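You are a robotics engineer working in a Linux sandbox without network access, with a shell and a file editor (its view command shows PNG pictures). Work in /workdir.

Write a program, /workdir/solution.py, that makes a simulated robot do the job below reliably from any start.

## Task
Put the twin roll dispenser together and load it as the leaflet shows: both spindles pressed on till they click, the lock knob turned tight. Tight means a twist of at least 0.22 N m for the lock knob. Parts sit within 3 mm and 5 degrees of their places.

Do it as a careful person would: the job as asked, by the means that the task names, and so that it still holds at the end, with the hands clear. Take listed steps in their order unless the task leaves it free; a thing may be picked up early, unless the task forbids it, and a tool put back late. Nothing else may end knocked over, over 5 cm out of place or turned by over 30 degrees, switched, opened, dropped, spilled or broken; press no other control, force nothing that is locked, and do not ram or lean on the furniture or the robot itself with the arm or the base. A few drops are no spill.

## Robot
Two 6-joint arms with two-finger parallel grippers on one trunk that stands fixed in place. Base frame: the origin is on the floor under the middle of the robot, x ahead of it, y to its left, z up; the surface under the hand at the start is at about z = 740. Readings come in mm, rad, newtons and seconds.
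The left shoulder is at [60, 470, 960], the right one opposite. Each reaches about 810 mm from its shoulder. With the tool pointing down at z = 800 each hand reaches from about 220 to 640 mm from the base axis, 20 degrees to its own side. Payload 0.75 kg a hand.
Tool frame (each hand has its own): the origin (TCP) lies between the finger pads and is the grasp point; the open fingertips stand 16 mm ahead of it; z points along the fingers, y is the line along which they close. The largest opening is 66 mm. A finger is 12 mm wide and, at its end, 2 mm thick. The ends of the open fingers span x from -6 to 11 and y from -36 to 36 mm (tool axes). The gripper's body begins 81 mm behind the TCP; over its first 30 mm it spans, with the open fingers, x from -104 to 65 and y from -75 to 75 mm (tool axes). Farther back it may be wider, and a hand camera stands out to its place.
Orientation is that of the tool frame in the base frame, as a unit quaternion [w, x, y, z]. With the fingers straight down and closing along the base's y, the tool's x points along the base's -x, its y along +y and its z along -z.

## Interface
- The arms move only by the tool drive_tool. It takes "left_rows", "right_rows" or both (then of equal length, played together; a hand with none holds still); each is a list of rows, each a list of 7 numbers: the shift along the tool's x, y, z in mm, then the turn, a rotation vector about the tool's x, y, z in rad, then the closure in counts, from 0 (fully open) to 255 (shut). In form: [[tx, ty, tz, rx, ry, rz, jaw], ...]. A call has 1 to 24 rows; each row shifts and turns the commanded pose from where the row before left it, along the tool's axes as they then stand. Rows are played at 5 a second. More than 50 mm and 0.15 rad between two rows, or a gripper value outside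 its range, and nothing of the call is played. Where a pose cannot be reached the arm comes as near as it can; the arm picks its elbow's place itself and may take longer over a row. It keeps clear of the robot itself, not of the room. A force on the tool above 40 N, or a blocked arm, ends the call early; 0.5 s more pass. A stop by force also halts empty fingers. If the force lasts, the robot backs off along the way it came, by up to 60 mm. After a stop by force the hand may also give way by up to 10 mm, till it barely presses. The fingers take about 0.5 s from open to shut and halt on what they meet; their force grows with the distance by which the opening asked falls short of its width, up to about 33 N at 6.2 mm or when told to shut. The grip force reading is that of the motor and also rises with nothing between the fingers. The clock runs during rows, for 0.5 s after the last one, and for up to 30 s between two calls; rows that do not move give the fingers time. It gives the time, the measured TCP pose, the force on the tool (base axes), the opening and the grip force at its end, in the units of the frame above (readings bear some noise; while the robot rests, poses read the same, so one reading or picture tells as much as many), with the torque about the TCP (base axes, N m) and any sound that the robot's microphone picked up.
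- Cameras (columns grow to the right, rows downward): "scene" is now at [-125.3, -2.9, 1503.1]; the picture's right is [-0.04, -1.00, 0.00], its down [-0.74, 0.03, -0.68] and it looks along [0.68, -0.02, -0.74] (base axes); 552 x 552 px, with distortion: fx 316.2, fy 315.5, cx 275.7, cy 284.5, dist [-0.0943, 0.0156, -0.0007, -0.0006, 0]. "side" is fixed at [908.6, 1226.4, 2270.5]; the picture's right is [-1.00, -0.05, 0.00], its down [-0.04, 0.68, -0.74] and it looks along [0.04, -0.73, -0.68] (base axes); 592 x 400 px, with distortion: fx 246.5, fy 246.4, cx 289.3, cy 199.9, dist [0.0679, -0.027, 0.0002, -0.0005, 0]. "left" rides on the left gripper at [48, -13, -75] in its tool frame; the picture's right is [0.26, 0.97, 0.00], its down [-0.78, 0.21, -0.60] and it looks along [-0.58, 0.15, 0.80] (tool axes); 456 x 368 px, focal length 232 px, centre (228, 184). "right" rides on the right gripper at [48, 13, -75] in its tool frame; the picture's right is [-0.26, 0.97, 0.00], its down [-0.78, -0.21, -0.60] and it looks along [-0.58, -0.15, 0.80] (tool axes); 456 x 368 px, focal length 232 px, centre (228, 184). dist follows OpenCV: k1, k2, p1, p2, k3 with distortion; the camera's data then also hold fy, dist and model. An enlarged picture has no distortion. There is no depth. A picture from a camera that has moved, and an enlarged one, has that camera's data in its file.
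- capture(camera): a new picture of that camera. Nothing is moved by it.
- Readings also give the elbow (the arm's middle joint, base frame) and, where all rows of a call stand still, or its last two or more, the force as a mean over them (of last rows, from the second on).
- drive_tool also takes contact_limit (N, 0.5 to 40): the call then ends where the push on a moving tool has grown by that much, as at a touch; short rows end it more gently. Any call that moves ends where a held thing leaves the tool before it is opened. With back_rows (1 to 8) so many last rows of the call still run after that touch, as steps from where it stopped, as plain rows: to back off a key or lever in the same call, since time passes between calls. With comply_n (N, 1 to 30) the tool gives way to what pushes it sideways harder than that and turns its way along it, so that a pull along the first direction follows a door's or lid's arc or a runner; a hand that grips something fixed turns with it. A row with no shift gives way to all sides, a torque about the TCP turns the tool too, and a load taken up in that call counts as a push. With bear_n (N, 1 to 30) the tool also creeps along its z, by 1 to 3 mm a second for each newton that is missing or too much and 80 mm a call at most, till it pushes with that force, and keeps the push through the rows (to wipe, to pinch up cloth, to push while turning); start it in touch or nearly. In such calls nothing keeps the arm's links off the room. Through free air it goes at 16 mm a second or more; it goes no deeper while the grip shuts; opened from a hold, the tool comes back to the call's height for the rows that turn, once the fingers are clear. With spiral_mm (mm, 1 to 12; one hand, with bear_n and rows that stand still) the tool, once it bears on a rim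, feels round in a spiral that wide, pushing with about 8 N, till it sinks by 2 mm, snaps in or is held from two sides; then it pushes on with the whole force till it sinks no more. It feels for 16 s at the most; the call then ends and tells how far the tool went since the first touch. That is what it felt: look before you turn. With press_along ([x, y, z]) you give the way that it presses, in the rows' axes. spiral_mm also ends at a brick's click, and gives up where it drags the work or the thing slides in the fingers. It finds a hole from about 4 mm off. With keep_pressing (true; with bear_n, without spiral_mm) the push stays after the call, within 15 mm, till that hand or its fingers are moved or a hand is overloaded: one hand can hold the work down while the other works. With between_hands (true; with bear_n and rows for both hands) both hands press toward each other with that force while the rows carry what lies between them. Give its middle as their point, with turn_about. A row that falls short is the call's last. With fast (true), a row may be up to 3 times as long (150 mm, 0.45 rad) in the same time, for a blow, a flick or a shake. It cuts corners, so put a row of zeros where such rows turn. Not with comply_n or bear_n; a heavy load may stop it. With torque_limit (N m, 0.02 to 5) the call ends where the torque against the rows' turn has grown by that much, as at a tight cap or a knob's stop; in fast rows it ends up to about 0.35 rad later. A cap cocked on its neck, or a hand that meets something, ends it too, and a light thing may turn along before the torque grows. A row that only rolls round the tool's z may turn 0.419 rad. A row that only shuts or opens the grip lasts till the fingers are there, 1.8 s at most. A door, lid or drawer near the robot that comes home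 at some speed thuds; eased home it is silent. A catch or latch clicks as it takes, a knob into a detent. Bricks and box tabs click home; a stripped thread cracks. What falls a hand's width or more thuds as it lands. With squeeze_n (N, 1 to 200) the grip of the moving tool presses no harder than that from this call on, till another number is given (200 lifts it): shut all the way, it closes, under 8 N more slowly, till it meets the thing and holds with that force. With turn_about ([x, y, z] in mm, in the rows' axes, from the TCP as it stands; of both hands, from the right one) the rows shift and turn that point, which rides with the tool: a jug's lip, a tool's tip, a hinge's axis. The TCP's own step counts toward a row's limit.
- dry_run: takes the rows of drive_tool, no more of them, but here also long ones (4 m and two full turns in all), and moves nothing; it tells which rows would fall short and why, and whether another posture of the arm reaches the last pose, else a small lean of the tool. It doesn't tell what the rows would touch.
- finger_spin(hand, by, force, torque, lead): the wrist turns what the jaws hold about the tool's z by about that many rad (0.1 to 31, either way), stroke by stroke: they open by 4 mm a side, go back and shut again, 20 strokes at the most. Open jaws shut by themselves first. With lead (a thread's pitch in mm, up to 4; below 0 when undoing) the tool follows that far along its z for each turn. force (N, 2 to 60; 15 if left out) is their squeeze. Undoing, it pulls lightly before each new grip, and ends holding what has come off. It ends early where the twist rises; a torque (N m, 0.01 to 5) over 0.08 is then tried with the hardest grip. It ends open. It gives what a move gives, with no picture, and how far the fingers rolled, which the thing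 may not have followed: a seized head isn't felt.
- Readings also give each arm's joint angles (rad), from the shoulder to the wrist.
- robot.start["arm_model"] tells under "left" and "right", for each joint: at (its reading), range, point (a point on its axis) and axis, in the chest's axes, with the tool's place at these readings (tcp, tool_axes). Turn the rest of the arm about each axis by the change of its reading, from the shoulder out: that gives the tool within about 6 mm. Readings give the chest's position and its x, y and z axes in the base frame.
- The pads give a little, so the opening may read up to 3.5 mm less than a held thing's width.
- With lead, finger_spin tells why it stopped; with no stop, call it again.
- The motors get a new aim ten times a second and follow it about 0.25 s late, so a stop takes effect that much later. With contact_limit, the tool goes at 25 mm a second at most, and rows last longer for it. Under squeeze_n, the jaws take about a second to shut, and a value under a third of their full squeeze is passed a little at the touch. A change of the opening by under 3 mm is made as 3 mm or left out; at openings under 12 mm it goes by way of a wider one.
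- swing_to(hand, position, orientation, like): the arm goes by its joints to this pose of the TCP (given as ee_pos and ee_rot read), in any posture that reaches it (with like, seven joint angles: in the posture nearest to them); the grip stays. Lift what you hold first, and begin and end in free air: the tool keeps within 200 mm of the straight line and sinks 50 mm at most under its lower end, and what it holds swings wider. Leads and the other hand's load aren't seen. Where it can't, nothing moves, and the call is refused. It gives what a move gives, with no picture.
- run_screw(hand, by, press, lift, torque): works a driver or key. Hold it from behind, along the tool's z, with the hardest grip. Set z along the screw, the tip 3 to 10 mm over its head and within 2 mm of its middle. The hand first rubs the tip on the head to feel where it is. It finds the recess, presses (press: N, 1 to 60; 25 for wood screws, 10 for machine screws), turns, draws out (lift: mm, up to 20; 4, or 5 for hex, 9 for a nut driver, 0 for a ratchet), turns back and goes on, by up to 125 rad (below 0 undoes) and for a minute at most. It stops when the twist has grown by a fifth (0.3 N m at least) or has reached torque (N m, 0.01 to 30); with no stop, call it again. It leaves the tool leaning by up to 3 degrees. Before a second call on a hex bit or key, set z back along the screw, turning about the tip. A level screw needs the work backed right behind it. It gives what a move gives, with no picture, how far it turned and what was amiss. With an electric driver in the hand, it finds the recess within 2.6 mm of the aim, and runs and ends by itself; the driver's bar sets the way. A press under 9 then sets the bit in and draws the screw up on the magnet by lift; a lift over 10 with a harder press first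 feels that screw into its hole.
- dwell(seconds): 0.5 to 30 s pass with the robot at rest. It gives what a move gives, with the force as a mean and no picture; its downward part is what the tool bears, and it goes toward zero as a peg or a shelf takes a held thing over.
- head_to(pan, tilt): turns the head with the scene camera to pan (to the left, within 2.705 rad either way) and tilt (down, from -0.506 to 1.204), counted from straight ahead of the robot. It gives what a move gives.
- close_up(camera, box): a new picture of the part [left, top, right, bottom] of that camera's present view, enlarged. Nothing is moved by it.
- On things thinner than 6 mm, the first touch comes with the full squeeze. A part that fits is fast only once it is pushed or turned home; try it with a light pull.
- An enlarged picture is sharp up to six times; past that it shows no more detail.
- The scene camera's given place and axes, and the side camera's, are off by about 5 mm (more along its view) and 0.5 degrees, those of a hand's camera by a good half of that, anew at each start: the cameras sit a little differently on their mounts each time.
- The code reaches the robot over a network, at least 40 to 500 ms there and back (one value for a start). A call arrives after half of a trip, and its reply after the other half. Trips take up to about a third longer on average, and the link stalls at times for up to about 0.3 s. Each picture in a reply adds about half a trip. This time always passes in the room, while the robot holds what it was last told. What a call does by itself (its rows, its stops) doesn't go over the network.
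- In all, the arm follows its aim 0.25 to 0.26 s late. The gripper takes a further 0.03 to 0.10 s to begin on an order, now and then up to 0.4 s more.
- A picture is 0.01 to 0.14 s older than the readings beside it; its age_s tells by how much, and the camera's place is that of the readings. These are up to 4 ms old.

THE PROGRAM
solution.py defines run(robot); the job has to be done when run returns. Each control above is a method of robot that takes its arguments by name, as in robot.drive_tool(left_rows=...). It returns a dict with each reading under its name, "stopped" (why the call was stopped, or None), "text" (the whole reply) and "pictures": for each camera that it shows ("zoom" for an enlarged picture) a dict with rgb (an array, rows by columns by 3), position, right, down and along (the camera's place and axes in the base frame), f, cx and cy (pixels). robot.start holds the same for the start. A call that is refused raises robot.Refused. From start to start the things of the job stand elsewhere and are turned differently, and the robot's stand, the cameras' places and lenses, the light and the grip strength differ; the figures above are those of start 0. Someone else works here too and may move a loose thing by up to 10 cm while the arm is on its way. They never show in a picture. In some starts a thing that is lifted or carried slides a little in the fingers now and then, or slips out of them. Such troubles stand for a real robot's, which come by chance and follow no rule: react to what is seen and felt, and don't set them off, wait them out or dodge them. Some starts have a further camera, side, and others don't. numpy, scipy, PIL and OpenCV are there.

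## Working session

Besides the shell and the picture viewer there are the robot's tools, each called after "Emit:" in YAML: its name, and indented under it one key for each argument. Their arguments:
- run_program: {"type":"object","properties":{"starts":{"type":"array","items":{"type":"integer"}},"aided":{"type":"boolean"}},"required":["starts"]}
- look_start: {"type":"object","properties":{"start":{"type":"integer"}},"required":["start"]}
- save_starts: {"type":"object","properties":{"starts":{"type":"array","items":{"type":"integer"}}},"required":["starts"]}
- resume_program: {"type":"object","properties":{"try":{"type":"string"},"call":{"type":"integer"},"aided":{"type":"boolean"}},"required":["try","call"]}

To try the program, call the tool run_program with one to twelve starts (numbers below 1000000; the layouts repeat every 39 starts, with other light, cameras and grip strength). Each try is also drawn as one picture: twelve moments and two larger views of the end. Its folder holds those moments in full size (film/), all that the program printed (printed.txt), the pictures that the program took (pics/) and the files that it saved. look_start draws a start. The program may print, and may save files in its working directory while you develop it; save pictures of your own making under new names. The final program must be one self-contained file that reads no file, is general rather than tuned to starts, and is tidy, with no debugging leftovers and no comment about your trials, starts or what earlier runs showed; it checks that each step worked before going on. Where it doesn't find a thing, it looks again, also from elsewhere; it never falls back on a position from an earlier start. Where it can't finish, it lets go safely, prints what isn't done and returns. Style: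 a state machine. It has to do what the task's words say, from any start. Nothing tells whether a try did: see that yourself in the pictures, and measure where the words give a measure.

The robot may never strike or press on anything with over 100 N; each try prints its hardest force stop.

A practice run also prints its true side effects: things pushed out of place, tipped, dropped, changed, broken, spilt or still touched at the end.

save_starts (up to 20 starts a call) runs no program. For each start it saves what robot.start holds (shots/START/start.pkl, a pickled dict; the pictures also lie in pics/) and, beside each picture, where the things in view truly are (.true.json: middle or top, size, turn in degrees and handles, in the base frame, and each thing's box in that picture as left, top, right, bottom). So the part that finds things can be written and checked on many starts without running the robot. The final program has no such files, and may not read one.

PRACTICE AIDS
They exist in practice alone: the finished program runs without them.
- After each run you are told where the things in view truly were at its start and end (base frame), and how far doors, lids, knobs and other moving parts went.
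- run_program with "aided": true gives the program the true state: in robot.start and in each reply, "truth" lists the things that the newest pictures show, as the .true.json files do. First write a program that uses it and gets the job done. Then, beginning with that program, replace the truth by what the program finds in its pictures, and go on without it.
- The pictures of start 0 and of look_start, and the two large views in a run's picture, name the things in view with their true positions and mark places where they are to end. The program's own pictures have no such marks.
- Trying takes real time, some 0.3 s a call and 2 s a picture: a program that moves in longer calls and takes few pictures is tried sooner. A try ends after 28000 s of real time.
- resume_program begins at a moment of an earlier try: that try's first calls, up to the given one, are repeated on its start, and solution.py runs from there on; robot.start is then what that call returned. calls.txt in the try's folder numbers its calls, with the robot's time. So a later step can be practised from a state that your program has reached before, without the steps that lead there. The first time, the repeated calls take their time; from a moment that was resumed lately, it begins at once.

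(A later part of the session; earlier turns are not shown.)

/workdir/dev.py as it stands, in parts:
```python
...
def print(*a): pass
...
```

View /workdir/runs/082_start358/film.png

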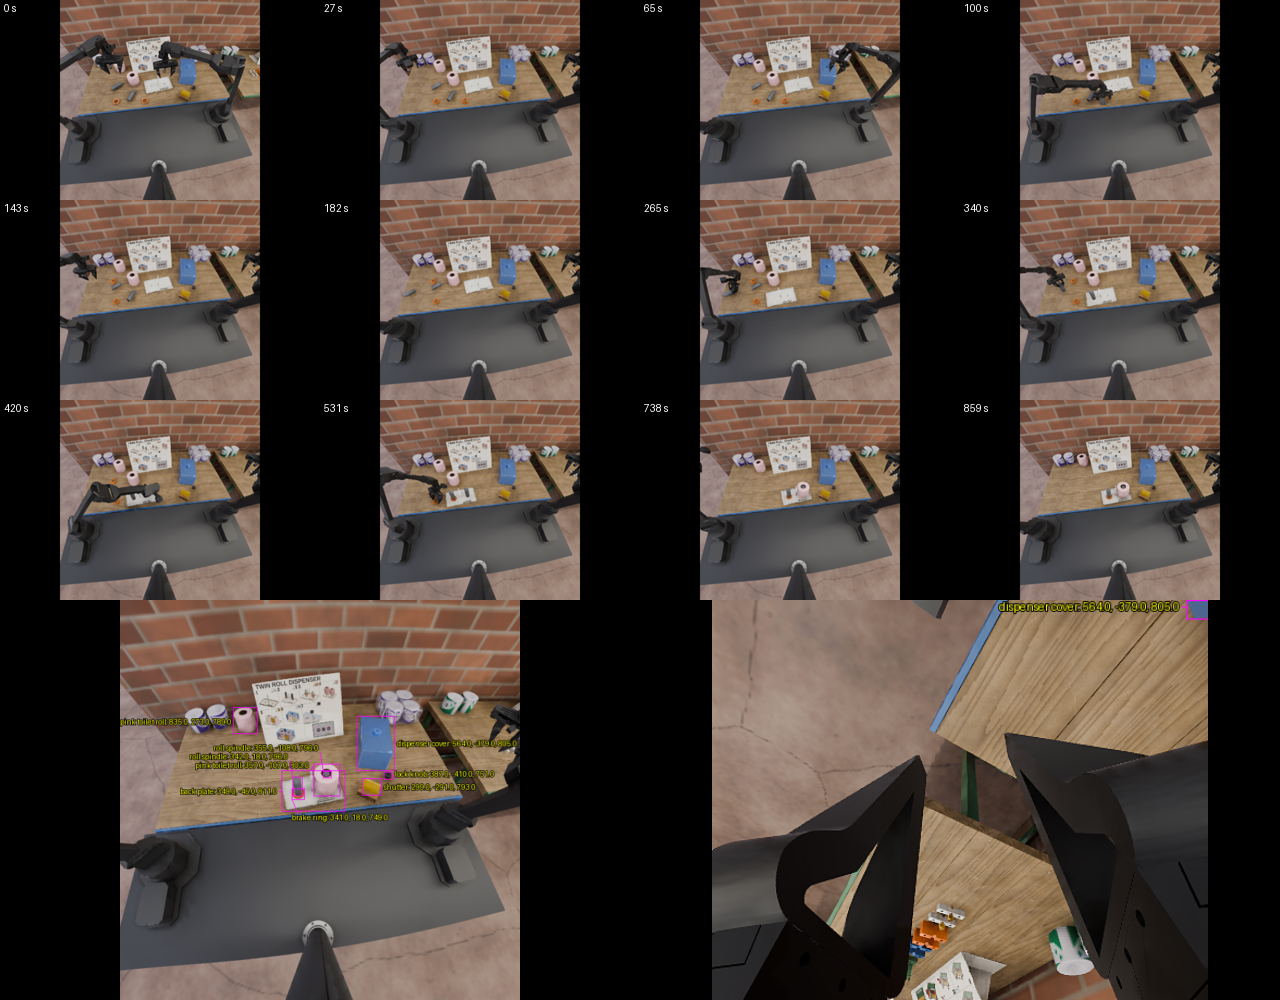

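```bash
cd /workdir && awk '$2>640 && $2<760 {printf "%s:%s:%s ", $1,$2,substr($4,1,2)}' runs/082_start358/calls.txt; echo; ls runs/082_start358/pics | grep png | sed 's/_.*//' | tail -75 | tr '\n' ' '; echo
cat > tmp/meas.py <<'EOF'
import numpy as np
# start: plate (x,y,yaw), cover (x,y,z,yaw), shutter (x,y,z,yaw), rings, rolls, knob, spindles
D={
327:((390,-49,-63),(390,-48,809,-63),(356,-118,789,117),[(362,7),(418,-105)],[(360,7),(417,-104)],(390,-49),[(418,-105),(362,7)]),
328:((386,-142,86),(385,-143,809,86),(451,-100,789,-94),[(381,-205),(390,-80)],[(382,-206),(389,-80)],(386,-142),[(390,-79),(381,-205)]),
332:((342,-13,-92),(341,-13,809,-92),(277,-57,789,-92),[(344,50),(340,-75)],[(338,-76),(342,51)],(342,-13),[(344,50),(340,-76)]),
333:((346,-17,-96),(346,-17,809,-95),(280,-56,789,84),[(340,-79),(351,46)],[(342,-80),(353,45)],(346,-17),[(340,-80),(352,46)]),
336:((408,-151,133),(407,-151,809,133),(422,-75,789,133),[(365,-105),(450,-197)],[(365,-107),(450,-197)],(408,-151),[(451,-197),(365,-105)]),
346:((337,-2,-88),(337,-2,809,-87),(278,-50,789,92),[(340,-64),(335,61)],[(342,-65),(334,62)],(337,-2),[(340,-65),(334,61)]),
348:((414,-74,-80),(415,-75,809,-80),(362,-130,789,100),[(403,-12),(426,-137)],[(403,-11),(426,-136)],(414,-74),[(403,-12),(425,-136)]),
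359:((364,-27,-79),(364,-27,809,-79),(312,-83,789,-79),[(375,-89),(352,35)],[(350,35),(377,-87)],(364,-27),[(375,-89),(352,35)]),
360:((405,-37,-85),(405,-37,809,-85),(345,-89,789,95),[(399,26),(410,-100)],[(399,24),(412,-101)],(405,-37),[(410,-100),(399,26)]),
361:((403,-29,-40),(403,-29,809,-40),(399,-105,789,140),[(355,11),(452,-69)],[(354,10),(452,-71)],(403,-29),[(354,11),(451,-69)]),
362:((387,66,-96),(387,67,809,-96),(321,27,789,84),[(381,4),(395,129)],[(393,129),(383,3)],(387,66),[(380,3),(394,129)])}
for k,(p,c,s,ri,ro,kn,sp) in D.items():
    a=np.radians(p[2]); R=np.array([[np.cos(a),np.sin(a)],[-np.sin(a),np.cos(a)]]); L=lambda q:R@(np.array(q[:2])-p[:2])
    peg=lambda qs:max(np.hypot(abs(L(q)[0])-63,L(q)[1]) for q in qs)
    on=lambda qs:max(min(np.hypot(q[0]-t[0],q[1]-t[1]) for t in sp) for q in qs)
    print(k,'cover %.1f/%d'%(np.hypot(*L(c)),c[3]-p[2]),'shutter',L(s).round(1),(s[3]-p[2]+90)%180-90,'spindle %.1f ring %.1f roll %.1f knob %.1f'%(peg(sp),on(ri),on(ro),np.hypot(*L(kn))))
EOF
python3 tmp/meas.py
```

```text
344:640.1:dr 345:642.0:dr 346:643.8:dr 347:645.6:dr 348:647.5:dr 349:649.4:dr 350:651.2:dr 351:652.7:dr 352:653.9:dr 353:659.4:dr 354:664.8:dr 355:666.5:dr 356:667.3:sw 357:667.5:cl 358:667.6:cl 359:667.9:cl 360:668.1:cl 361:669.9:cl 362:677.4:dr 363:682.8:dr 364:686.5:dr 365:686.6:cl 366:686.9:cl 367:688.7:dr 368:690.6:dr 369:692.4:dr 370:693.9:dr 371:695.3:dr 372:700.4:dr 373:702.2:dr 374:704.1:dr 375:705.5:dr 376:707.0:dr 377:708.4:dr 378:709.9:dr 379:711.3:dr 380:712.8:dr 381:714.0:dr 382:719.5:dr 383:724.9:dr 384:728.6:dr 385:729.4:sw 386:729.6:cl 387:729.8:cl 388:730.0:cl 389:730.2:cl 390:738.2:dr 391:743.6:dr 392:749.1:dr 393:752.8:dr 394:752.9:cl 395:753.2:cl 396:754.9:dr 397:755.9:dr 
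319 331 332 336 337 356 357 358 359 360 363 364 374 375 382 383 401 402 403 404 405 409 410 431 432 433 434 440 441 449 450 451 452 456 458 462 463 464 465 466 467 468 469 470 472 473 474 475 476 477 478 479 480 481 482 483 484 485 486 487 488 489 490 491 492 493 494 495 496 497 498 499 500 501 502 
327 cover 1.0/0 shutter [ 46.  -61.6] 0 spindle 0.6 ring 0.0 roll 2.0 knob 0.0
328 cover 1.4/0 shutter [ 46.4 -61.9] 0 spindle 0.6 ring 1.0 roll 1.4 knob 0.0
332 cover 1.0/0 shutter [ 46.2 -63.4] 0 spindle 0.2 ring 1.0 roll 2.2 knob 0.0
333 cover 0.0/1 shutter [ 45.7 -61.6] 0 spindle 0.7 ring 1.0 roll 2.0 knob 0.0
336 cover 1.0/0 shutter [ 46.  -62.1] 0 spindle 0.1 ring 1.0 roll 2.0 knob 0.0
346 cover 0.0/1 shutter [ 45.9 -60.6] 0 spindle 0.8 ring 1.0 roll 2.0 knob 0.0
348 cover 1.4/0 shutter [ 46.1 -60.9] 0 spindle 0.1 ring 1.4 roll 1.0 knob 0.0
359 cover 0.0/0 shutter [ 45.  -61.7] 0 spindle 1.0 ring 0.0 roll 2.8 knob 0.0
360 cover 0.0/0 shutter [ 46.6 -64.3] 0 spindle 0.6 ring 0.0 roll 2.2 knob 0.0
361 cover 0.0/0 shutter [ 45.8 -60.8] 0 spindle 0.9 ring 1.0 roll 2.2 knob 0.0
362 cover 1.0/0 shutter [ 45.7 -61.6] 0 spindle 0.5 ring 1.4 roll 3.0 knob 0.0
```

View /workdir/runs/082_start336/film.png

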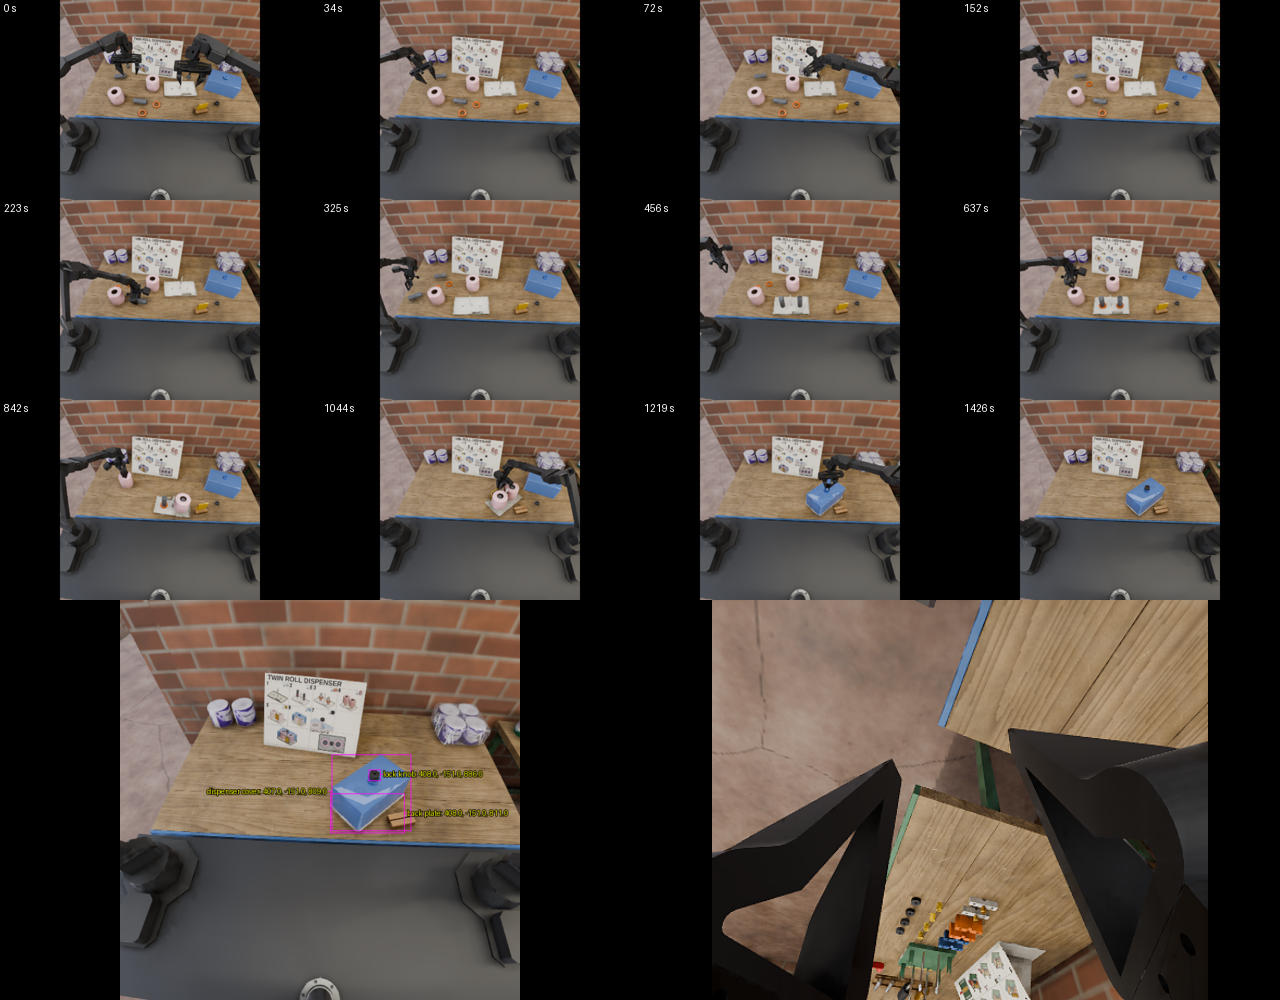

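```bash
cd /workdir; cmp solution.py tmp/solution_081.py && echo same; wc -l solution.py; ls runs | tail -15; cat sh.py | head -40
```

```text
same
2572 solution.py
080_start297
080_start298
080_start299
082_start327
082_start328
082_start332
082_start333
082_start336
082_start346
082_start348
082_start358
082_start359
082_start360
082_start361
082_start362
import sys,glob; from tools import *
# sh.py RUN[_START] height cols names...
a=sys.argv[1].split('_'); d=glob.glob('/workdir/runs/%03d_start%s'%(int(a[0]),a[1] if len(a)>1 else '*'))[0]
ims=[im(sorted(glob.glob(d+'/'+n+'*'))[0]) for n in sys.argv[4:]]
H=int(sys.argv[2]); sheet([cv2.resize(i,(i.shape[1]*H//i.shape[0],H),interpolation=cv2.INTER_AREA) for i in ims],int(sys.argv[3]),'/workdir/tmp/a.png')
```

```bash
cd /workdir; ls runs/082_start358; ls runs/082_start358/pics | awk -F_ '$1>=395' | tr '\n' ' '; sed -n '355,400p' runs/082_start358/calls.txt | cut -c1-200; tail -30 runs/082_start358/printed.txt | cut -c1-220
```

```text
calls.txt
film
film.png
pics
printed.txt
solution.py
401_zoom.json 401_zoom.png 402_zoom.json 402_zoom.png 403_zoom.json 403_zoom.png 404_zoom.json 404_zoom.png 405_zoom.json 405_zoom.png 409_zoom.json 409_zoom.png 410_zoom.json 410_zoom.png 431_zoom.json 431_zoom.png 432_zoom.json 432_zoom.png 433_zoom.json 433_zoom.png 434_zoom.json 434_zoom.png 440_zoom.json 440_zoom.png 441_zoom.json 441_zoom.png 449_zoom.json 449_zoom.png 450_zoom.json 450_zoom.png 451_zoom.json 451_zoom.png 452_zoom.json 452_zoom.png 456_left.json 456_left.png 458_left.json 458_left.png 462_zoom.json 462_zoom.png 463_zoom.json 463_zoom.png 464_zoom.json 464_zoom.png 465_zoom.json 465_zoom.png 466_zoom.json 466_zoom.png 467_zoom.json 467_zoom.png 468_zoom.json 468_zoom.png 469_zoom.json 469_zoom.png 470_zoom.json 470_zoom.png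 472_zoom.json 472_zoom.png 473_zoom.json 473_zoom.png 474_zoom.json 474_zoom.png 475_zoom.json 475_zoom.png 476_zoom.json 476_zoom.png 477_zoom.json 477_zoom.png 478_zoom.json 478_zoom.png 479_zoom.json 479_zoom.png 480_zoom.json 480_zoom.png 481_zoom.json 481_zoom.png 482_zoom.json 482_zoom.png 483_zoom.json 483_zoom.png 484_zoom.json 484_zoom.png 485_zoom.json 485_zoom.png 486_zoom.json 486_zoom.png 487_zoom.json 487_zoom.png 488_zoom.json 488_zoom.png 489_zoom.json 489_zoom.png 490_zoom.json 490_zoom.png 491_zoom.json 491_zoom.png 492_zoom.json 492_zoom.png 493_zoom.json 493_zoom.png 494_zoom.json 494_zoom.png 495_zoom.json 495_zoom.png 496_zoom.json 496_zoom.png 497_zoom.json 497_zoom.png 498_zoom.json 498_zoom.png 499_zoom.json 499_zoom.png 500_zoom.json 500_zoom.png 501_zoom.json 501_zoom.png 502_zoom.json 502_zoom.png 355 666.5 s drive_tool
356 667.3 s swing_to
357 667.5 s close_up
358 667.6 s close_up
359 667.9 s close_up
360 668.1 s close_up
361 669.9 s close_up
362 677.4 s drive_tool
363 682.8 s drive_tool
364 686.5 s drive_tool
365 686.6 s close_up
366 686.9 s close_up
367 688.7 s drive_tool
368 690.6 s drive_tool
369 692.4 s drive_tool
370 693.9 s drive_tool
371 695.3 s drive_tool
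372 700.4 s drive_tool
373 702.2 s drive_tool
374 704.1 s drive_tool
375 705.5 s drive_tool
376 707.0 s drive_tool
377 708.4 s drive_tool
378 709.9 s drive_tool
379 711.3 s drive_tool
380 712.8 s drive_tool
381 714.0 s drive_tool
382 719.5 s drive_tool
383 724.9 s drive_tool
384 728.6 s drive_tool
385 729.4 s swing_to
386 729.6 s close_up
387 729.8 s close_up
388 730.0 s close_up
389 730.2 s close_up
390 738.2 s drive_tool
391 743.6 s drive_tool
392 749.1 s drive_tool
393 752.8 s drive_tool
394 752.9 s close_up
395 753.2 s close_up
396 754.9 s drive_tool
397 755.9 s drive_tool
398 761.4 s drive_tool
399 766.8 s drive_tool
400 772.3 s drive_tool
Setback: the roll is no longer where it was.
Setback: there is no way to fit the roll.
Setback: there is no way to fit the roll.
Setback: there is no way to fit the roll.
Setback: there is no way to fit the roll.
Setback: there is no way to fit the roll.
Setback: there is no way to fit the roll.
Setback: there is no way to fit the roll.
Setback: there is no way to fit the roll.
Setback: there is no way to fit the roll.
Setback: there is no way to fit the roll.
Setback: there is no way to fit the roll.
Not done: roll, shutter, cover, lock knob.
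```

Emit:
run_program:
  starts: [300,301,302,303,304,305,306,307,308,309,310,311]

```text
start 300: the program ran to its end; ended at 1175 s after 646 calls; force stops 0; side effects: none; picture: runs/083_start300/film.png
truly, at the start (base frame, mm): back plate middle [459.0, -49.0, 811.0], turned -107.0 degrees; dispenser cover middle [650.0, -396.0, 805.0], turned -167.0 degrees; shutter middle [434.0, -288.0, 793.0], turned -69.0 degrees; brake ring middle [384.0, 374.0, 745.0], turned 25.0 degrees; pink toilet roll middle [476.0, 184.0, 789.0], turned -172.0 degrees; brake ring middle [619.0, 199.0, 745.0], turned 174.0 degrees; pink toilet roll middle [610.0, 357.0, 789.0], turned -30.0 degrees; lock knob middle [301.0, -391.0, 751.0], turned 178.0 degrees; roll spindle middle [289.0, -5.0, 758.0], turned -130.0 degrees; roll spindle middle [276.0, 143.0, 758.0], turned -125.0 degrees; slotted block middle [434.0, -288.0, 754.0], turned -69.0 degrees
truly, at the end (base frame, mm): back plate middle [346.0, -41.0, 811.0], turned -89.0 degrees; dispenser cover middle [346.0, -42.0, 809.0], turned -89.0 degrees; shutter middle [286.0, -89.0, 789.0], turned -89.0 degrees; brake ring middle [344.0, 22.0, 749.0], turned -94.0 degrees; pink toilet roll middle [347.0, 21.0, 803.0], turned 158.0 degrees; brake ring middle [348.0, -105.0, 749.0], turned -141.0 degrees; pink toilet roll middle [350.0, -105.0, 803.0], turned -19.0 degrees; lock knob middle [346.0, -41.0, 886.0], turned -115.0 degrees; roll spindle middle [347.0, -104.0, 796.0], turned -134.0 degrees; roll spindle middle [345.0, 22.0, 796.0], turned 121.0 degrees
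The dispenser is put together and loaded.

start 301: the program ran to its end; ended at 1374 s after 732 calls; force stops 0; side effects: none; picture: runs/083_start301/film.png
truly, at the start (base frame, mm): back plate middle [478.0, -27.0, 811.0], turned 166.0 degrees; dispenser cover middle [479.0, -290.0, 805.0], turned -95.0 degrees; shutter middle [311.0, -246.0, 793.0], turned -90.0 degrees; brake ring middle [310.0, 151.0, 745.0], turned -152.0 degrees; pink toilet roll middle [514.0, 186.0, 789.0], turned -77.0 degrees; brake ring middle [283.0, 443.0, 745.0], turned 99.0 degrees; pink toilet roll middle [682.0, 378.0, 789.0], turned 112.0 degrees; lock knob middle [633.0, -239.0, 751.0], turned -101.0 degrees; roll spindle middle [518.0, 320.0, 758.0], turned -33.0 degrees; roll spindle middle [369.0, 338.0, 758.0], turned -173.0 degrees; slotted block middle [311.0, -246.0, 754.0], turned -90.0 degrees
truly, at the end (base frame, mm): back plate middle [352.0, 0.0, 811.0], turned -87.0 degrees; dispenser cover middle [351.0, 0.0, 809.0], turned -87.0 degrees; shutter middle [294.0, -49.0, 789.0], turned 94.0 degrees; brake ring middle [356.0, -63.0, 749.0], turned 47.0 degrees; pink toilet roll middle [358.0, -63.0, 803.0], turned -152.0 degrees; brake ring middle [348.0, 63.0, 749.0], turned -108.0 degrees; pink toilet roll middle [349.0, 66.0, 803.0], turned 175.0 degrees; lock knob middle [352.0, 0.0, 886.0], turned 128.0 degrees; roll spindle middle [356.0, -63.0, 796.0], turned -154.0 degrees; roll spindle middle [348.0, 63.0, 796.0], turned 165.0 degrees
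The dispenser is put together and loaded.

start 302: the program ran to its end; ended at 1361 s after 733 calls; force stops 0; side effects: none; picture: runs/083_start302/film.png
truly, at the start (base frame, mm): back plate middle [515.0, -49.0, 811.0], turned 89.0 degrees; dispenser cover middle [588.0, -405.0, 805.0], turned -15.0 degrees; shutter middle [388.0, -337.0, 793.0], turned -107.0 degrees; brake ring middle [331.0, 55.0, 745.0], turned 132.0 degrees; pink toilet roll middle [512.0, 214.0, 789.0], turned 20.0 degrees; brake ring middle [287.0, 356.0, 745.0], turned 105.0 degrees; pink toilet roll middle [649.0, 403.0, 789.0], turned -22.0 degrees; lock knob middle [425.0, -237.0, 751.0], turned 146.0 degrees; roll spindle middle [437.0, 387.0, 758.0], turned 125.0 degrees; roll spindle middle [309.0, 183.0, 758.0], turned -112.0 degrees; slotted block middle [388.0, -337.0, 754.0], turned -107.0 degrees
truly, at the end (base frame, mm): back plate middle [407.0, -62.0, 811.0], turned -153.0 degrees; dispenser cover middle [408.0, -62.0, 809.0], turned -153.0 degrees; shutter middle [338.0, -28.0, 789.0], turned 27.0 degrees; brake ring middle [464.0, -34.0, 749.0], turned -66.0 degrees; pink toilet roll middle [462.0, -33.0, 803.0], turned -40.0 degrees; brake ring middle [351.0, -91.0, 749.0], turned -154.0 degrees; pink toilet roll middle [352.0, -92.0, 803.0], turned -54.0 degrees; lock knob middle [407.0, -62.0, 886.0], turned -58.0 degrees; roll spindle middle [464.0, -33.0, 796.0], turned -152.0 degrees; roll spindle middle [351.0, -90.0, 796.0], turned -122.0 degrees
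The dispenser is put together and loaded.

start 303: the program ran to its end; ended at 1237 s after 690 calls; force stops 0; side effects: none; picture: runs/083_start303/film.png
truly, at the start (base frame, mm): back plate middle [544.0, -135.0, 811.0], turned -78.0 degrees; dispenser cover middle [541.0, -506.0, 805.0], turned 90.0 degrees; shutter middle [338.0, -298.0, 793.0], turned -73.0 degrees; brake ring middle [375.0, 321.0, 745.0], turned -79.0 degrees; pink toilet roll middle [509.0, 163.0, 789.0], turned 87.0 degrees; brake ring middle [366.0, 229.0, 745.0], turned -143.0 degrees; pink toilet roll middle [590.0, 333.0, 789.0], turned 3.0 degrees; lock knob middle [378.0, -391.0, 751.0], turned -14.0 degrees; roll spindle middle [387.0, 74.0, 758.0], turned 139.0 degrees; roll spindle middle [385.0, -156.0, 758.0], turned -116.0 degrees; slotted block middle [338.0, -298.0, 754.0], turned -73.0 degrees
truly, at the end (base frame, mm): back plate middle [402.0, -70.0, 811.0], turned -100.0 degrees; dispenser cover middle [402.0, -70.0, 809.0], turned -100.0 degrees; shutter middle [334.0, -105.0, 789.0], turned -100.0 degrees; brake ring middle [392.0, -132.0, 749.0], turned 76.0 degrees; pink toilet roll middle [412.0, -8.0, 803.0], turned 98.0 degrees; brake ring middle [414.0, -8.0, 749.0], turned -62.0 degrees; pink toilet roll middle [392.0, -130.0, 803.0], turned 27.0 degrees; lock knob middle [402.0, -70.0, 886.0], turned 61.0 degrees; roll spindle middle [392.0, -132.0, 796.0], turned -137.0 degrees; roll spindle middle [413.0, -8.0, 796.0], turned 102.0 degrees
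The dispenser is put together and loaded.

start 304: the program ran to its end; ended at 1388 s after 661 calls; force stops 0; side effects: none; picture: runs/083_start304/film.png
truly, at the start (base frame, mm): back plate middle [523.0, -200.0, 811.0], turned 120.0 degrees; dispenser cover middle [486.0, -520.0, 805.0], turned -168.0 degrees; shutter middle [283.0, -299.0, 793.0], turned -88.0 degrees; brake ring middle [402.0, 181.0, 745.0], turned -115.0 degrees; pink toilet roll middle [585.0, 103.0, 789.0], turned -53.0 degrees; brake ring middle [335.0, 284.0, 745.0], turned 20.0 degrees; pink toilet roll middle [658.0, 331.0, 789.0], turned 163.0 degrees; lock knob middle [288.0, -394.0, 751.0], turned -117.0 degrees; roll spindle middle [303.0, -146.0, 758.0], turned -125.0 degrees; roll spindle middle [388.0, 64.0, 758.0], turned -41.0 degrees; slotted block middle [283.0, -299.0, 754.0], turned -88.0 degrees; dispenser leaflet middle [785.0, -230.0, 873.0], turned -91.0 degrees
truly, at the end (base frame, mm): back plate middle [340.0, -81.0, 811.0], turned 89.0 degrees; dispenser cover middle [340.0, -82.0, 809.0], turned 89.0 degrees; shutter middle [402.0, -36.0, 789.0], turned 89.0 degrees; brake ring middle [340.0, -19.0, 749.0], turned -152.0 degrees; pink toilet roll middle [343.0, -19.0, 803.0], turned -119.0 degrees; brake ring middle [339.0, -145.0, 749.0], turned 111.0 degrees; pink toilet roll middle [340.0, -143.0, 803.0], turned -150.0 degrees; lock knob middle [340.0, -81.0, 886.0], turned 121.0 degrees; roll spindle middle [339.0, -144.0, 796.0], turned -46.0 degrees; roll spindle middle [340.0, -18.0, 796.0], turned 7.0 degrees
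Setback: the brake ring is not in the hand.
Setback: the shutter does not stand in its slot.
The dispenser is put together and loaded.

start 305: the program ran to its end; ended at 1435 s after 719 calls; force stops 0; side effects: none; picture: runs/083_start305/film.png
truly, at the start (base frame, mm): back plate middle [507.0, -53.0, 811.0], turned -86.0 degrees; dispenser cover middle [548.0, -421.0, 805.0], turned 35.0 degrees; shutter middle [319.0, -178.0, 793.0], turned -113.0 degrees; brake ring middle [389.0, 298.0, 745.0], turned 120.0 degrees; pink toilet roll middle [519.0, 204.0, 789.0], turned 172.0 degrees; brake ring middle [277.0, -43.0, 745.0], turned 113.0 degrees; pink toilet roll middle [547.0, 351.0, 789.0], turned 125.0 degrees; lock knob middle [362.0, 13.0, 751.0], turned -110.0 degrees; roll spindle middle [378.0, 159.0, 758.0], turned 40.0 degrees; roll spindle middle [639.0, 48.0, 758.0], turned 78.0 degrees; slotted block middle [319.0, -178.0, 754.0], turned -113.0 degrees
truly, at the end (base frame, mm): back plate middle [352.0, 61.0, 811.0], turned -86.0 degrees; dispenser cover middle [353.0, 61.0, 809.0], turned -85.0 degrees; shutter middle [295.0, 11.0, 789.0], turned 94.0 degrees; brake ring middle [348.0, 124.0, 749.0], turned 57.0 degrees; pink toilet roll middle [350.0, 125.0, 803.0], turned 135.0 degrees; brake ring middle [358.0, -2.0, 749.0], turned 103.0 degrees; pink toilet roll middle [359.0, -3.0, 803.0], turned 136.0 degrees; lock knob middle [352.0, 61.0, 886.0], turned -162.0 degrees; roll spindle middle [348.0, 124.0, 796.0], turned 56.0 degrees; roll spindle middle [357.0, -2.0, 796.0], turned -150.0 degrees
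Setback: the brake ring is not in the hand.
The dispenser is put together and loaded.

start 306: the program ran to its end; ended at 1243 s after 627 calls; force stops 0; side effects: none; picture: runs/083_start306/film.png
truly, at the start (base frame, mm): back plate middle [527.0, 39.0, 811.0], turned 17.0 degrees; dispenser cover middle [597.0, -408.0, 805.0], turned -41.0 degrees; shutter middle [510.0, -192.0, 793.0], turned -91.0 degrees; brake ring middle [331.0, 125.0, 745.0], turned -94.0 degrees; pink toilet roll middle [624.0, 263.0, 789.0], turned -74.0 degrees; brake ring middle [383.0, 443.0, 745.0], turned 171.0 degrees; pink toilet roll middle [533.0, 463.0, 789.0], turned 173.0 degrees; lock knob middle [368.0, -190.0, 751.0], turned -42.0 degrees; roll spindle middle [298.0, -8.0, 758.0], turned -80.0 degrees; roll spindle middle [365.0, 285.0, 758.0], turned -22.0 degrees; slotted block middle [510.0, -192.0, 754.0], turned -91.0 degrees
truly, at the end (base frame, mm): back plate middle [390.0, -137.0, 811.0], turned 86.0 degrees; dispenser cover middle [390.0, -137.0, 809.0], turned 86.0 degrees; shutter middle [452.0, -95.0, 789.0], turned -94.0 degrees; brake ring middle [394.0, -75.0, 749.0], turned -130.0 degrees; pink toilet roll middle [392.0, -75.0, 803.0], turned -153.0 degrees; brake ring middle [385.0, -200.0, 749.0], turned -74.0 degrees; pink toilet roll middle [387.0, -201.0, 803.0], turned -13.0 degrees; lock knob middle [390.0, -137.0, 886.0], turned -69.0 degrees; roll spindle middle [394.0, -74.0, 796.0], turned 116.0 degrees; roll spindle middle [386.0, -200.0, 796.0], turned -139.0 degrees
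Setback: the left hand was stopped: stopped in row 5 (left hand): the held thing left the tool; the commanded pose is now the measured one.
The dispenser is put together and loaded.

start 307: the program ran to its end; ended at 1399 s after 649 calls; force stops 0; side effects: none; picture: runs/083_start307/film.png
truly, at the start (base frame, mm): back plate middle [424.0, 8.0, 811.0], turned 171.0 degrees; dispenser cover middle [559.0, -347.0, 805.0], turned -60.0 degrees; shutter middle [361.0, -197.0, 793.0], turned -120.0 degrees; brake ring middle [303.0, 460.0, 745.0], turned 8.0 degrees; pink toilet roll middle [542.0, 313.0, 789.0], turned -102.0 degrees; brake ring middle [395.0, 399.0, 745.0], turned -95.0 degrees; pink toilet roll middle [575.0, 489.0, 789.0], turned 103.0 degrees; lock knob middle [384.0, -378.0, 751.0], turned -123.0 degrees; roll spindle middle [522.0, 143.0, 758.0], turned -178.0 degrees; roll spindle middle [356.0, 158.0, 758.0], turned -2.0 degrees; slotted block middle [361.0, -197.0, 754.0], turned -120.0 degrees; dispenser leaflet middle [727.0, 126.0, 873.0], turned -91.0 degrees
truly, at the end (base frame, mm): back plate middle [339.0, 21.0, 811.0], turned -91.0 degrees; dispenser cover middle [339.0, 21.0, 809.0], turned -91.0 degrees; shutter middle [276.0, -24.0, 789.0], turned -91.0 degrees; brake ring middle [337.0, -42.0, 749.0], turned -83.0 degrees; pink toilet roll middle [339.0, 82.0, 803.0], turned 3.0 degrees; brake ring middle [339.0, 83.0, 749.0], turned 108.0 degrees; pink toilet roll middle [339.0, -44.0, 803.0], turned -35.0 degrees; lock knob middle [339.0, 21.0, 886.0], turned 163.0 degrees; roll spindle middle [338.0, -42.0, 796.0], turned 150.0 degrees; roll spindle middle [339.0, 84.0, 796.0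], turned 7.0 degrees
Setback: the brake ring is not in the hand.
The dispenser is put together and loaded.

start 308: the program ran to its end; ended at 1349 s after 676 calls; force stops 0; side effects: none; picture: runs/083_start308/film.png
truly, at the start (base frame, mm): back plate middle [536.0, -101.0, 811.0], turned -88.0 degrees; dispenser cover middle [624.0, -527.0, 805.0], turned 98.0 degrees; shutter middle [372.0, -279.0, 793.0], turned -67.0 degrees; brake ring middle [381.0, 365.0, 745.0], turned -5.0 degrees; pink toilet roll middle [606.0, 112.0, 789.0], turned -100.0 degrees; brake ring middle [415.0, 228.0, 745.0], turned -120.0 degrees; pink toilet roll middle [539.0, 327.0, 789.0], turned -31.0 degrees; lock knob middle [377.0, -377.0, 751.0], turned 61.0 degrees; roll spindle middle [364.0, 1.0, 758.0], turned 141.0 degrees; roll spindle middle [329.0, 134.0, 758.0], turned 0.0 degrees; slotted block middle [372.0, -279.0, 754.0], turned -67.0 degrees
truly, at the end (base frame, mm): back plate middle [384.0, -24.0, 811.0], turned -89.0 degrees; dispenser cover middle [384.0, -25.0, 809.0], turned -89.0 degrees; shutter middle [324.0, -72.0, 789.0], turned 91.0 degrees; brake ring middle [385.0, -88.0, 749.0], turned 12.0 degrees; pink toilet roll middle [385.0, -90.0, 803.0], turned 169.0 degrees; brake ring middle [383.0, 38.0, 749.0], turned 121.0 degrees; pink toilet roll middle [381.0, 37.0, 803.0], turned -72.0 degrees; lock knob middle [384.0, -24.0, 886.0], turned 122.0 degrees; roll spindle middle [385.0, -87.0, 796.0], turned -50.0 degrees; roll spindle middle [383.0, 39.0, 796.0], turned 24.0 degrees
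The dispenser is put together and loaded.

start 309: the program ran to its end; ended at 1500 s after 750 calls; force stops 0; side effects: none; picture: runs/083_start309/film.png
truly, at the start (base frame, mm): back plate middle [565.0, -197.0, 811.0], turned 71.0 degrees; dispenser cover middle [626.0, -517.0, 805.0], turned 44.0 degrees; shutter middle [397.0, -343.0, 793.0], turned -80.0 degrees; brake ring middle [406.0, 201.0, 745.0], turned 71.0 degrees; pink toilet roll middle [527.0, 55.0, 789.0], turned 86.0 degrees; brake ring middle [364.0, 107.0, 745.0], turned -153.0 degrees; pink toilet roll middle [610.0, 267.0, 789.0], turned 12.0 degrees; lock knob middle [403.0, -442.0, 751.0], turned 71.0 degrees; roll spindle middle [359.0, -9.0, 758.0], turned 133.0 degrees; roll spindle middle [657.0, 41.0, 758.0], turned -85.0 degrees; slotted block middle [397.0, -343.0, 754.0], turned -80.0 degrees
truly, at the end (base frame, mm): back plate middle [391.0, -39.0, 811.0], turned -87.0 degrees; dispenser cover middle [391.0, -40.0, 809.0], turned -87.0 degrees; shutter middle [332.0, -88.0, 789.0], turned 93.0 degrees; brake ring middle [395.0, -102.0, 749.0], turned -109.0 degrees; pink toilet roll middle [388.0, 23.0, 803.0], turned 0.0 degrees; brake ring middle [389.0, 24.0, 749.0], turned 44.0 degrees; pink toilet roll middle [396.0, -102.0, 803.0], turned 76.0 degrees; lock knob middle [391.0, -39.0, 886.0], turned -174.0 degrees; roll spindle middle [394.0, -102.0, 796.0], turned -99.0 degrees; roll spindle middle [388.0, 24.0, 796.0], turned 117.0 degrees
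Setback: the brake ring is not in the hand.
The dispenser is put together and loaded.

start 310: the program ran to its end; ended at 1185 s after 639 calls; force stops 0; side effects: none; picture: runs/083_start310/film.png
truly, at the start (base frame, mm): back plate middle [537.0, 1.0, 811.0], turned 92.0 degrees; dispenser cover middle [548.0, -487.0, 805.0], turned 151.0 degrees; shutter middle [295.0, -284.0, 793.0], turned -95.0 degrees; brake ring middle [308.0, 268.0, 745.0], turned 178.0 degrees; pink toilet roll middle [372.0, 402.0, 789.0], turned 28.0 degrees; brake ring middle [511.0, 196.0, 745.0], turned -84.0 degrees; pink toilet roll middle [567.0, 343.0, 789.0], turned -45.0 degrees; lock knob middle [402.0, -170.0, 751.0], turned 46.0 degrees; roll spindle middle [379.0, 158.0, 758.0], turned 12.0 degrees; roll spindle middle [322.0, -58.0, 758.0], turned -28.0 degrees; slotted block middle [295.0, -284.0, 754.0], turned -95.0 degrees
truly, at the end (base frame, mm): back plate middle [344.0, -77.0, 811.0], turned 92.0 degrees; dispenser cover middle [344.0, -77.0, 809.0], turned 92.0 degrees; lock knob middle [344.0, -77.0, 886.0], turned 60.0 degrees
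The dispenser is put together and loaded.

start 311: the program ran to its end; ended at 1353 s after 651 calls; force stops 0; side effects: none; picture: runs/083_start311/film.png
truly, at the start (base frame, mm): back plate middle [469.0, 15.0, 811.0], turned 3.0 degrees; dispenser cover middle [596.0, -435.0, 805.0], turned 42.0 degrees; shutter middle [341.0, -145.0, 793.0], turned -91.0 degrees; brake ring middle [351.0, 428.0, 745.0], turned 44.0 degrees; pink toilet roll middle [575.0, 217.0, 789.0], turned 0.0 degrees; brake ring middle [400.0, 269.0, 745.0], turned -114.0 degrees; pink toilet roll middle [552.0, 457.0, 789.0], turned 142.0 degrees; lock knob middle [354.0, -317.0, 751.0], turned -109.0 degrees; roll spindle middle [323.0, 177.0, 792.0], turned -91.0 degrees; roll spindle middle [432.0, 167.0, 758.0], turned 6.0 degrees; slotted block middle [341.0, -145.0, 754.0], turned -91.0 degrees
truly, at the end (base frame, mm): back plate middle [493.0, -133.0, 811.0], turned -78.0 degrees; dispenser cover middle [494.0, -132.0, 809.0], turned -78.0 degrees; shutter middle [443.0, -191.0, 789.0], turned -78.0 degrees; brake ring middle [507.0, -194.0, 749.0], turned -172.0 degrees; pink toilet roll middle [479.0, -70.0, 803.0], turned -124.0 degrees; brake ring middle [480.0, -71.0, 749.0], turned 179.0 degrees; pink toilet roll middle [508.0, -194.0, 803.0], turned 153.0 degrees; lock knob middle [493.0, -133.0, 886.0], turned 154.0 degrees; roll spindle middle [480.0, -71.0, 796.0], turned -138.0 degrees; roll spindle middle [507.0, -194.0, 796.0], turned 45.0 degrees
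The dispenser is put together and loaded.
```

```bash
cd /workdir; cat > tmp/m83.py <<'E'
import numpy as np
D={
300:((346,-41,-89),(346,-42,-89),(286,-89,-89),[(344,22),(348,-105)],[(347,21),(350,-105)],[(347,-104),(345,22)],(346,-41)),
301:((352,0,-87),(351,0,-87),(294,-49,94),[(356,-63),(348,63)],[(358,-63),(349,66)],[(356,-63),(348,63)],(352,0)),
302:((407,-62,-153),(408,-62,-153),(338,-28,27),[(464,-34),(351,-91)],[(462,-33),(352,-92)],[(464,-33),(351,-90)],(407,-62)),
303:((402,-70,-100),(402,-70,-100),(334,-105,-100),[(392,-132),(414,-8)],[(412,-8),(392,-130)],[(392,-132),(413,-8)],(402,-70)),
304:((340,-81,89),(340,-82,89),(402,-36,89),[(340,-19),(339,-145)],[(343,-19),(340,-143)],[(339,-144),(340,-18)],(340,-81)),
305:((352,61,-86),(353,61,-85),(295,11,94),[(348,124),(358,-2)],[(350,125),(359,-3)],[(348,124),(357,-2)],(352,61)),
306:((390,-137,86),(390,-137,86),(452,-95,-94),[(394,-75),(385,-200)],[(392,-75),(387,-201)],[(394,-74),(386,-200)],(390,-137)),
307:((339,21,-91),(339,21,-91),(276,-24,-91),[(337,-42),(339,83)],[(339,82),(339,-44)],[(338,-42),(339,84)],(339,21)),
308:((384,-24,-89),(384,-25,-89),(324,-72,91),[(385,-88),(383,38)],[(385,-90),(381,37)],[(385,-87),(383,39)],(384,-24)),
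309:((391,-39,-87),(391,-40,-87),(332,-88,93),[(395,-102),(389,24)],[(388,23),(396,-102)],[(394,-102),(388,24)],(391,-39)),
311:((493,-133,-78),(494,-132,-78),(443,-191,-78),[(507,-194),(480,-71)],[(479,-70),(508,-194)],[(480,-71),(507,-194)],(493,-133)),
}
for s,(p,c,sh,ri,ro,sp,k) in D.items():
    a=np.radians(p[2]); R=np.array([[np.cos(a),np.sin(a)],[-np.sin(a),np.cos(a)]])
    L=lambda q:R@(np.array(q[:2],float)-p[:2])
    off=lambda qs:max(np.hypot(abs(L(q)[0])-63,L(q)[1]) for q in qs)
    print(s,'cover %.1f/%d'%(np.hypot(*L(c)),c[2]-p[2]),'shutter',L(sh).round(1),(sh[2]-p[2]+90)%180-90,'rings %.1f rolls %.1f spindles %.1f knob %.1f'%(off(ri),off(ro),off(sp),np.hypot(*L(k))))
E
python3 tmp/m83.py; grep -n "^SLOT\|^SHUTTER\|^PEG_X" solution.py; ls runs/083_start310/film
```

```text
300 cover 1.0/0 shutter [ 46.9 -60.8] 0 rings 1.4 rolls 3.1 spindles 0.1 knob 0.0
301 cover 1.0/0 shutter [ 45.9 -60.5] 1 rings 0.7 rolls 3.1 spindles 0.7 knob 0.0
302 cover 1.0/0 shutter [ 46.  -61.6] 0 rings 1.1 rolls 1.8 spindles 1.0 knob 0.0
303 cover 0.0/0 shutter [ 46.3 -60.9] 0 rings 1.1 rolls 2.2 spindles 0.9 knob 0.0
304 cover 1.0/0 shutter [ 46.1 -61.2] 0 rings 1.5 rolls 2.1 spindles 1.1 knob 0.0
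305 cover 1.0/1 shutter [ 45.9 -60.3] 0 rings 1.6 rolls 2.8 spindles 0.6 knob 0.0
306 cover 0.0/0 shutter [ 46.2 -58.9] 0 rings 0.9 rolls 2.5 spindles 0.4 knob 0.0
307 cover 0.0/0 shutter [ 46.1 -62.2] 0 rings 1.5 rolls 2.3 spindles 1.1 knob 0.0
308 cover 1.0/0 shutter [ 46.9 -60.8] 0 rings 1.0 rolls 3.0 spindles 0.1 knob 0.0
309 cover 1.0/0 shutter [ 45.8 -61.5] 0 rings 1.3 rolls 1.7 spindles 0.3 knob 0.0
311 cover 1.4/0 shutter [ 46.3 -61. ] 0 rings 1.1 rolls 2.0 spindles 1.1 knob 0.0
756:PEG_X, FLOOR, ROOF, POST_TOP = 63.0, 4.0, 119.0, 143.0
757:SLOT = np.array([46.0, -61.5, FLOOR])
774:SHUTTER = Shape("shutter", [box((-35.5, 35.5), (-2, 2), (0, 90))], period=np.pi, rests=(shift(z=8),))
00_0s.png
01_41s.png
02_89s.png
03_142s.png
04_206s.png
05_295s.png
06_373s.png
07_520s.png
08_713s.png
09_879s.png
10_1027s.png
11_1185s.png
```

View /workdir/runs/083_start310/film.png

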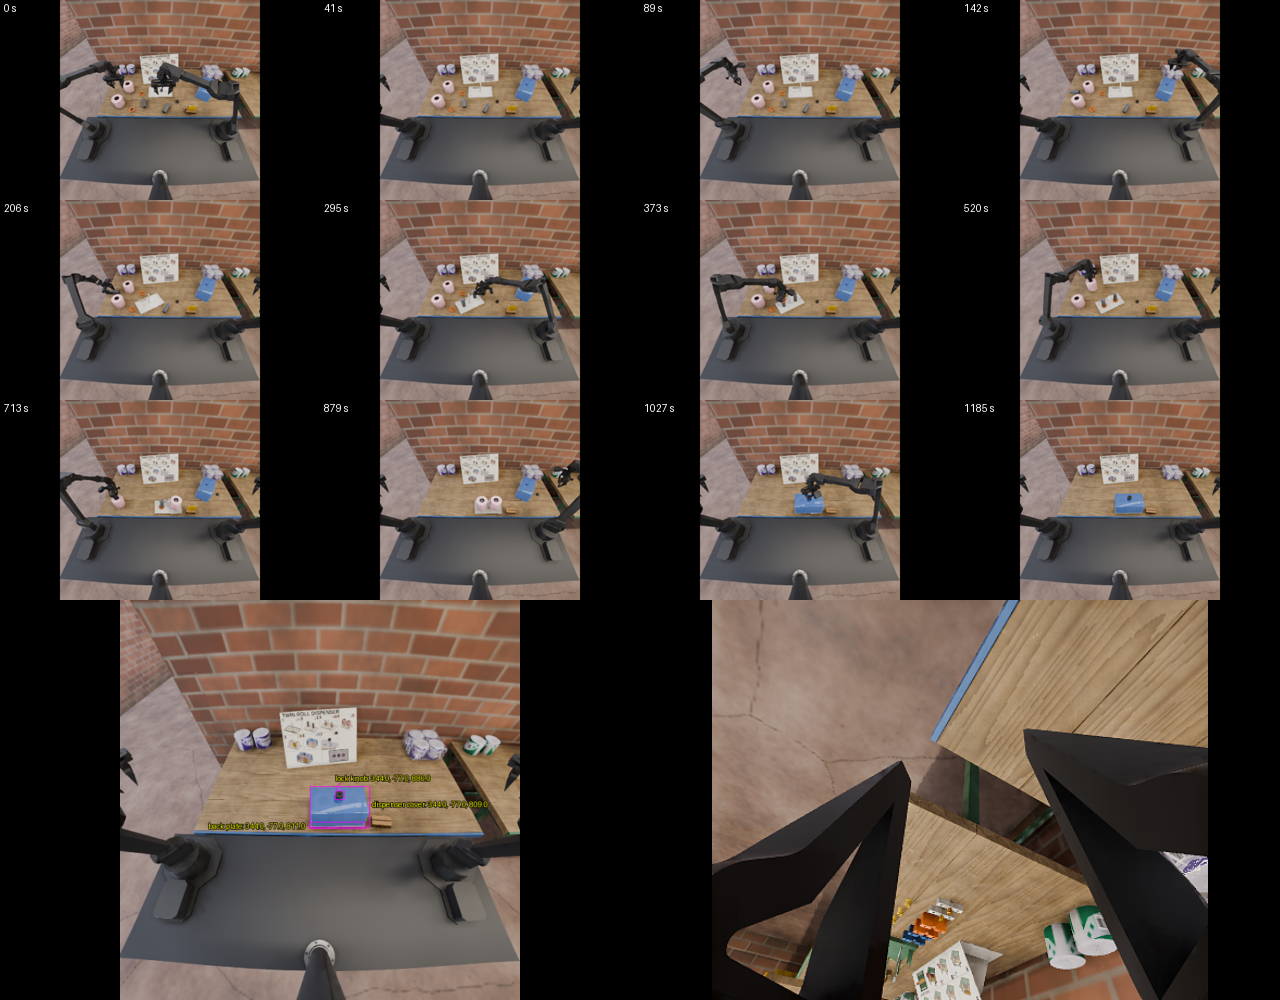

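```bash
cd /workdir; ls runs/083_start310/pics | grep png | awk -F_ '$1>=540' | tr '\n' ' '; echo; grep -n "" runs/083_start310/calls.txt | awk '$2>=800 && $2<=900' | grep -v drive_tool | cut -c1-60 | tr '\n' ';'; echo; python3 sh.py 82_358 330 4 pics/409_zoom pics/410_zoom pics/431_zoom.png pics/432_zoom.png pics/440_zoom.png pics/441_zoom.png pics/449_zoom.png pics/450_zoom.png 2>&1 | tail -1
```

```text
562_zoom.png 563_zoom.png 564_zoom.png 565_zoom.png 566_zoom.png 569_zoom.png 570_zoom.png 579_zoom.png 580_zoom.png 584_zoom.png 585_zoom.png 597_zoom.png 598_zoom.png 603_zoom.png 613_zoom.png 621_zoom.png 629_zoom.png 641_zoom.png 652_zoom.png 661_zoom.png 671_zoom.png 691_zoom.png 692_zoom.png 693_zoom.png 694_zoom.png 
425:425 810.8 s close_up;426:426 811.1 s close_up;430:430 817.1 s close_up;431:431 817.4 s close_up;451:451 852.0 s close_up;452:452 852.3 s close_up;458:458 868.4 s swing_to;459:459 868.5 s close_up;460:460 868.7 s close_up;461:461 868.9 s close_up;462:462 869.1 s close_up;463:463 870.9 s close_up;466:466 879.1 s close_up;469:469 887.6 s close_up;470:470 887.8 s close_up;
PIL.UnidentifiedImageError: cannot identify image file '/workdir/runs/082_start358/pics/409_zoom.json'
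```

```bash
cd /workdir; python3 sh.py 82_358 330 4 pics/409_zoom.png pics/410_zoom.png pics/431_zoom.png pics/432_zoom.png pics/440_zoom.png pics/441_zoom.png pics/449_zoom.png pics/450_zoom.png; cp tmp/a.png tmp/b358.png; ls runs/083_start310/pics | grep png | awk -F_ '$1>=470 && $1<562' | tr '\n' ' '
```

```text
473_zoom.png 474_zoom.png 478_zoom.png 479_zoom.png 500_zoom.png 501_zoom.png 508_zoom.png 509_zoom.png 510_zoom.png 511_zoom.png 512_zoom.png 516_zoom.png 519_zoom.png 520_zoom.png 530_zoom.png 531_zoom.png 534_zoom.png 535_zoom.png 
```

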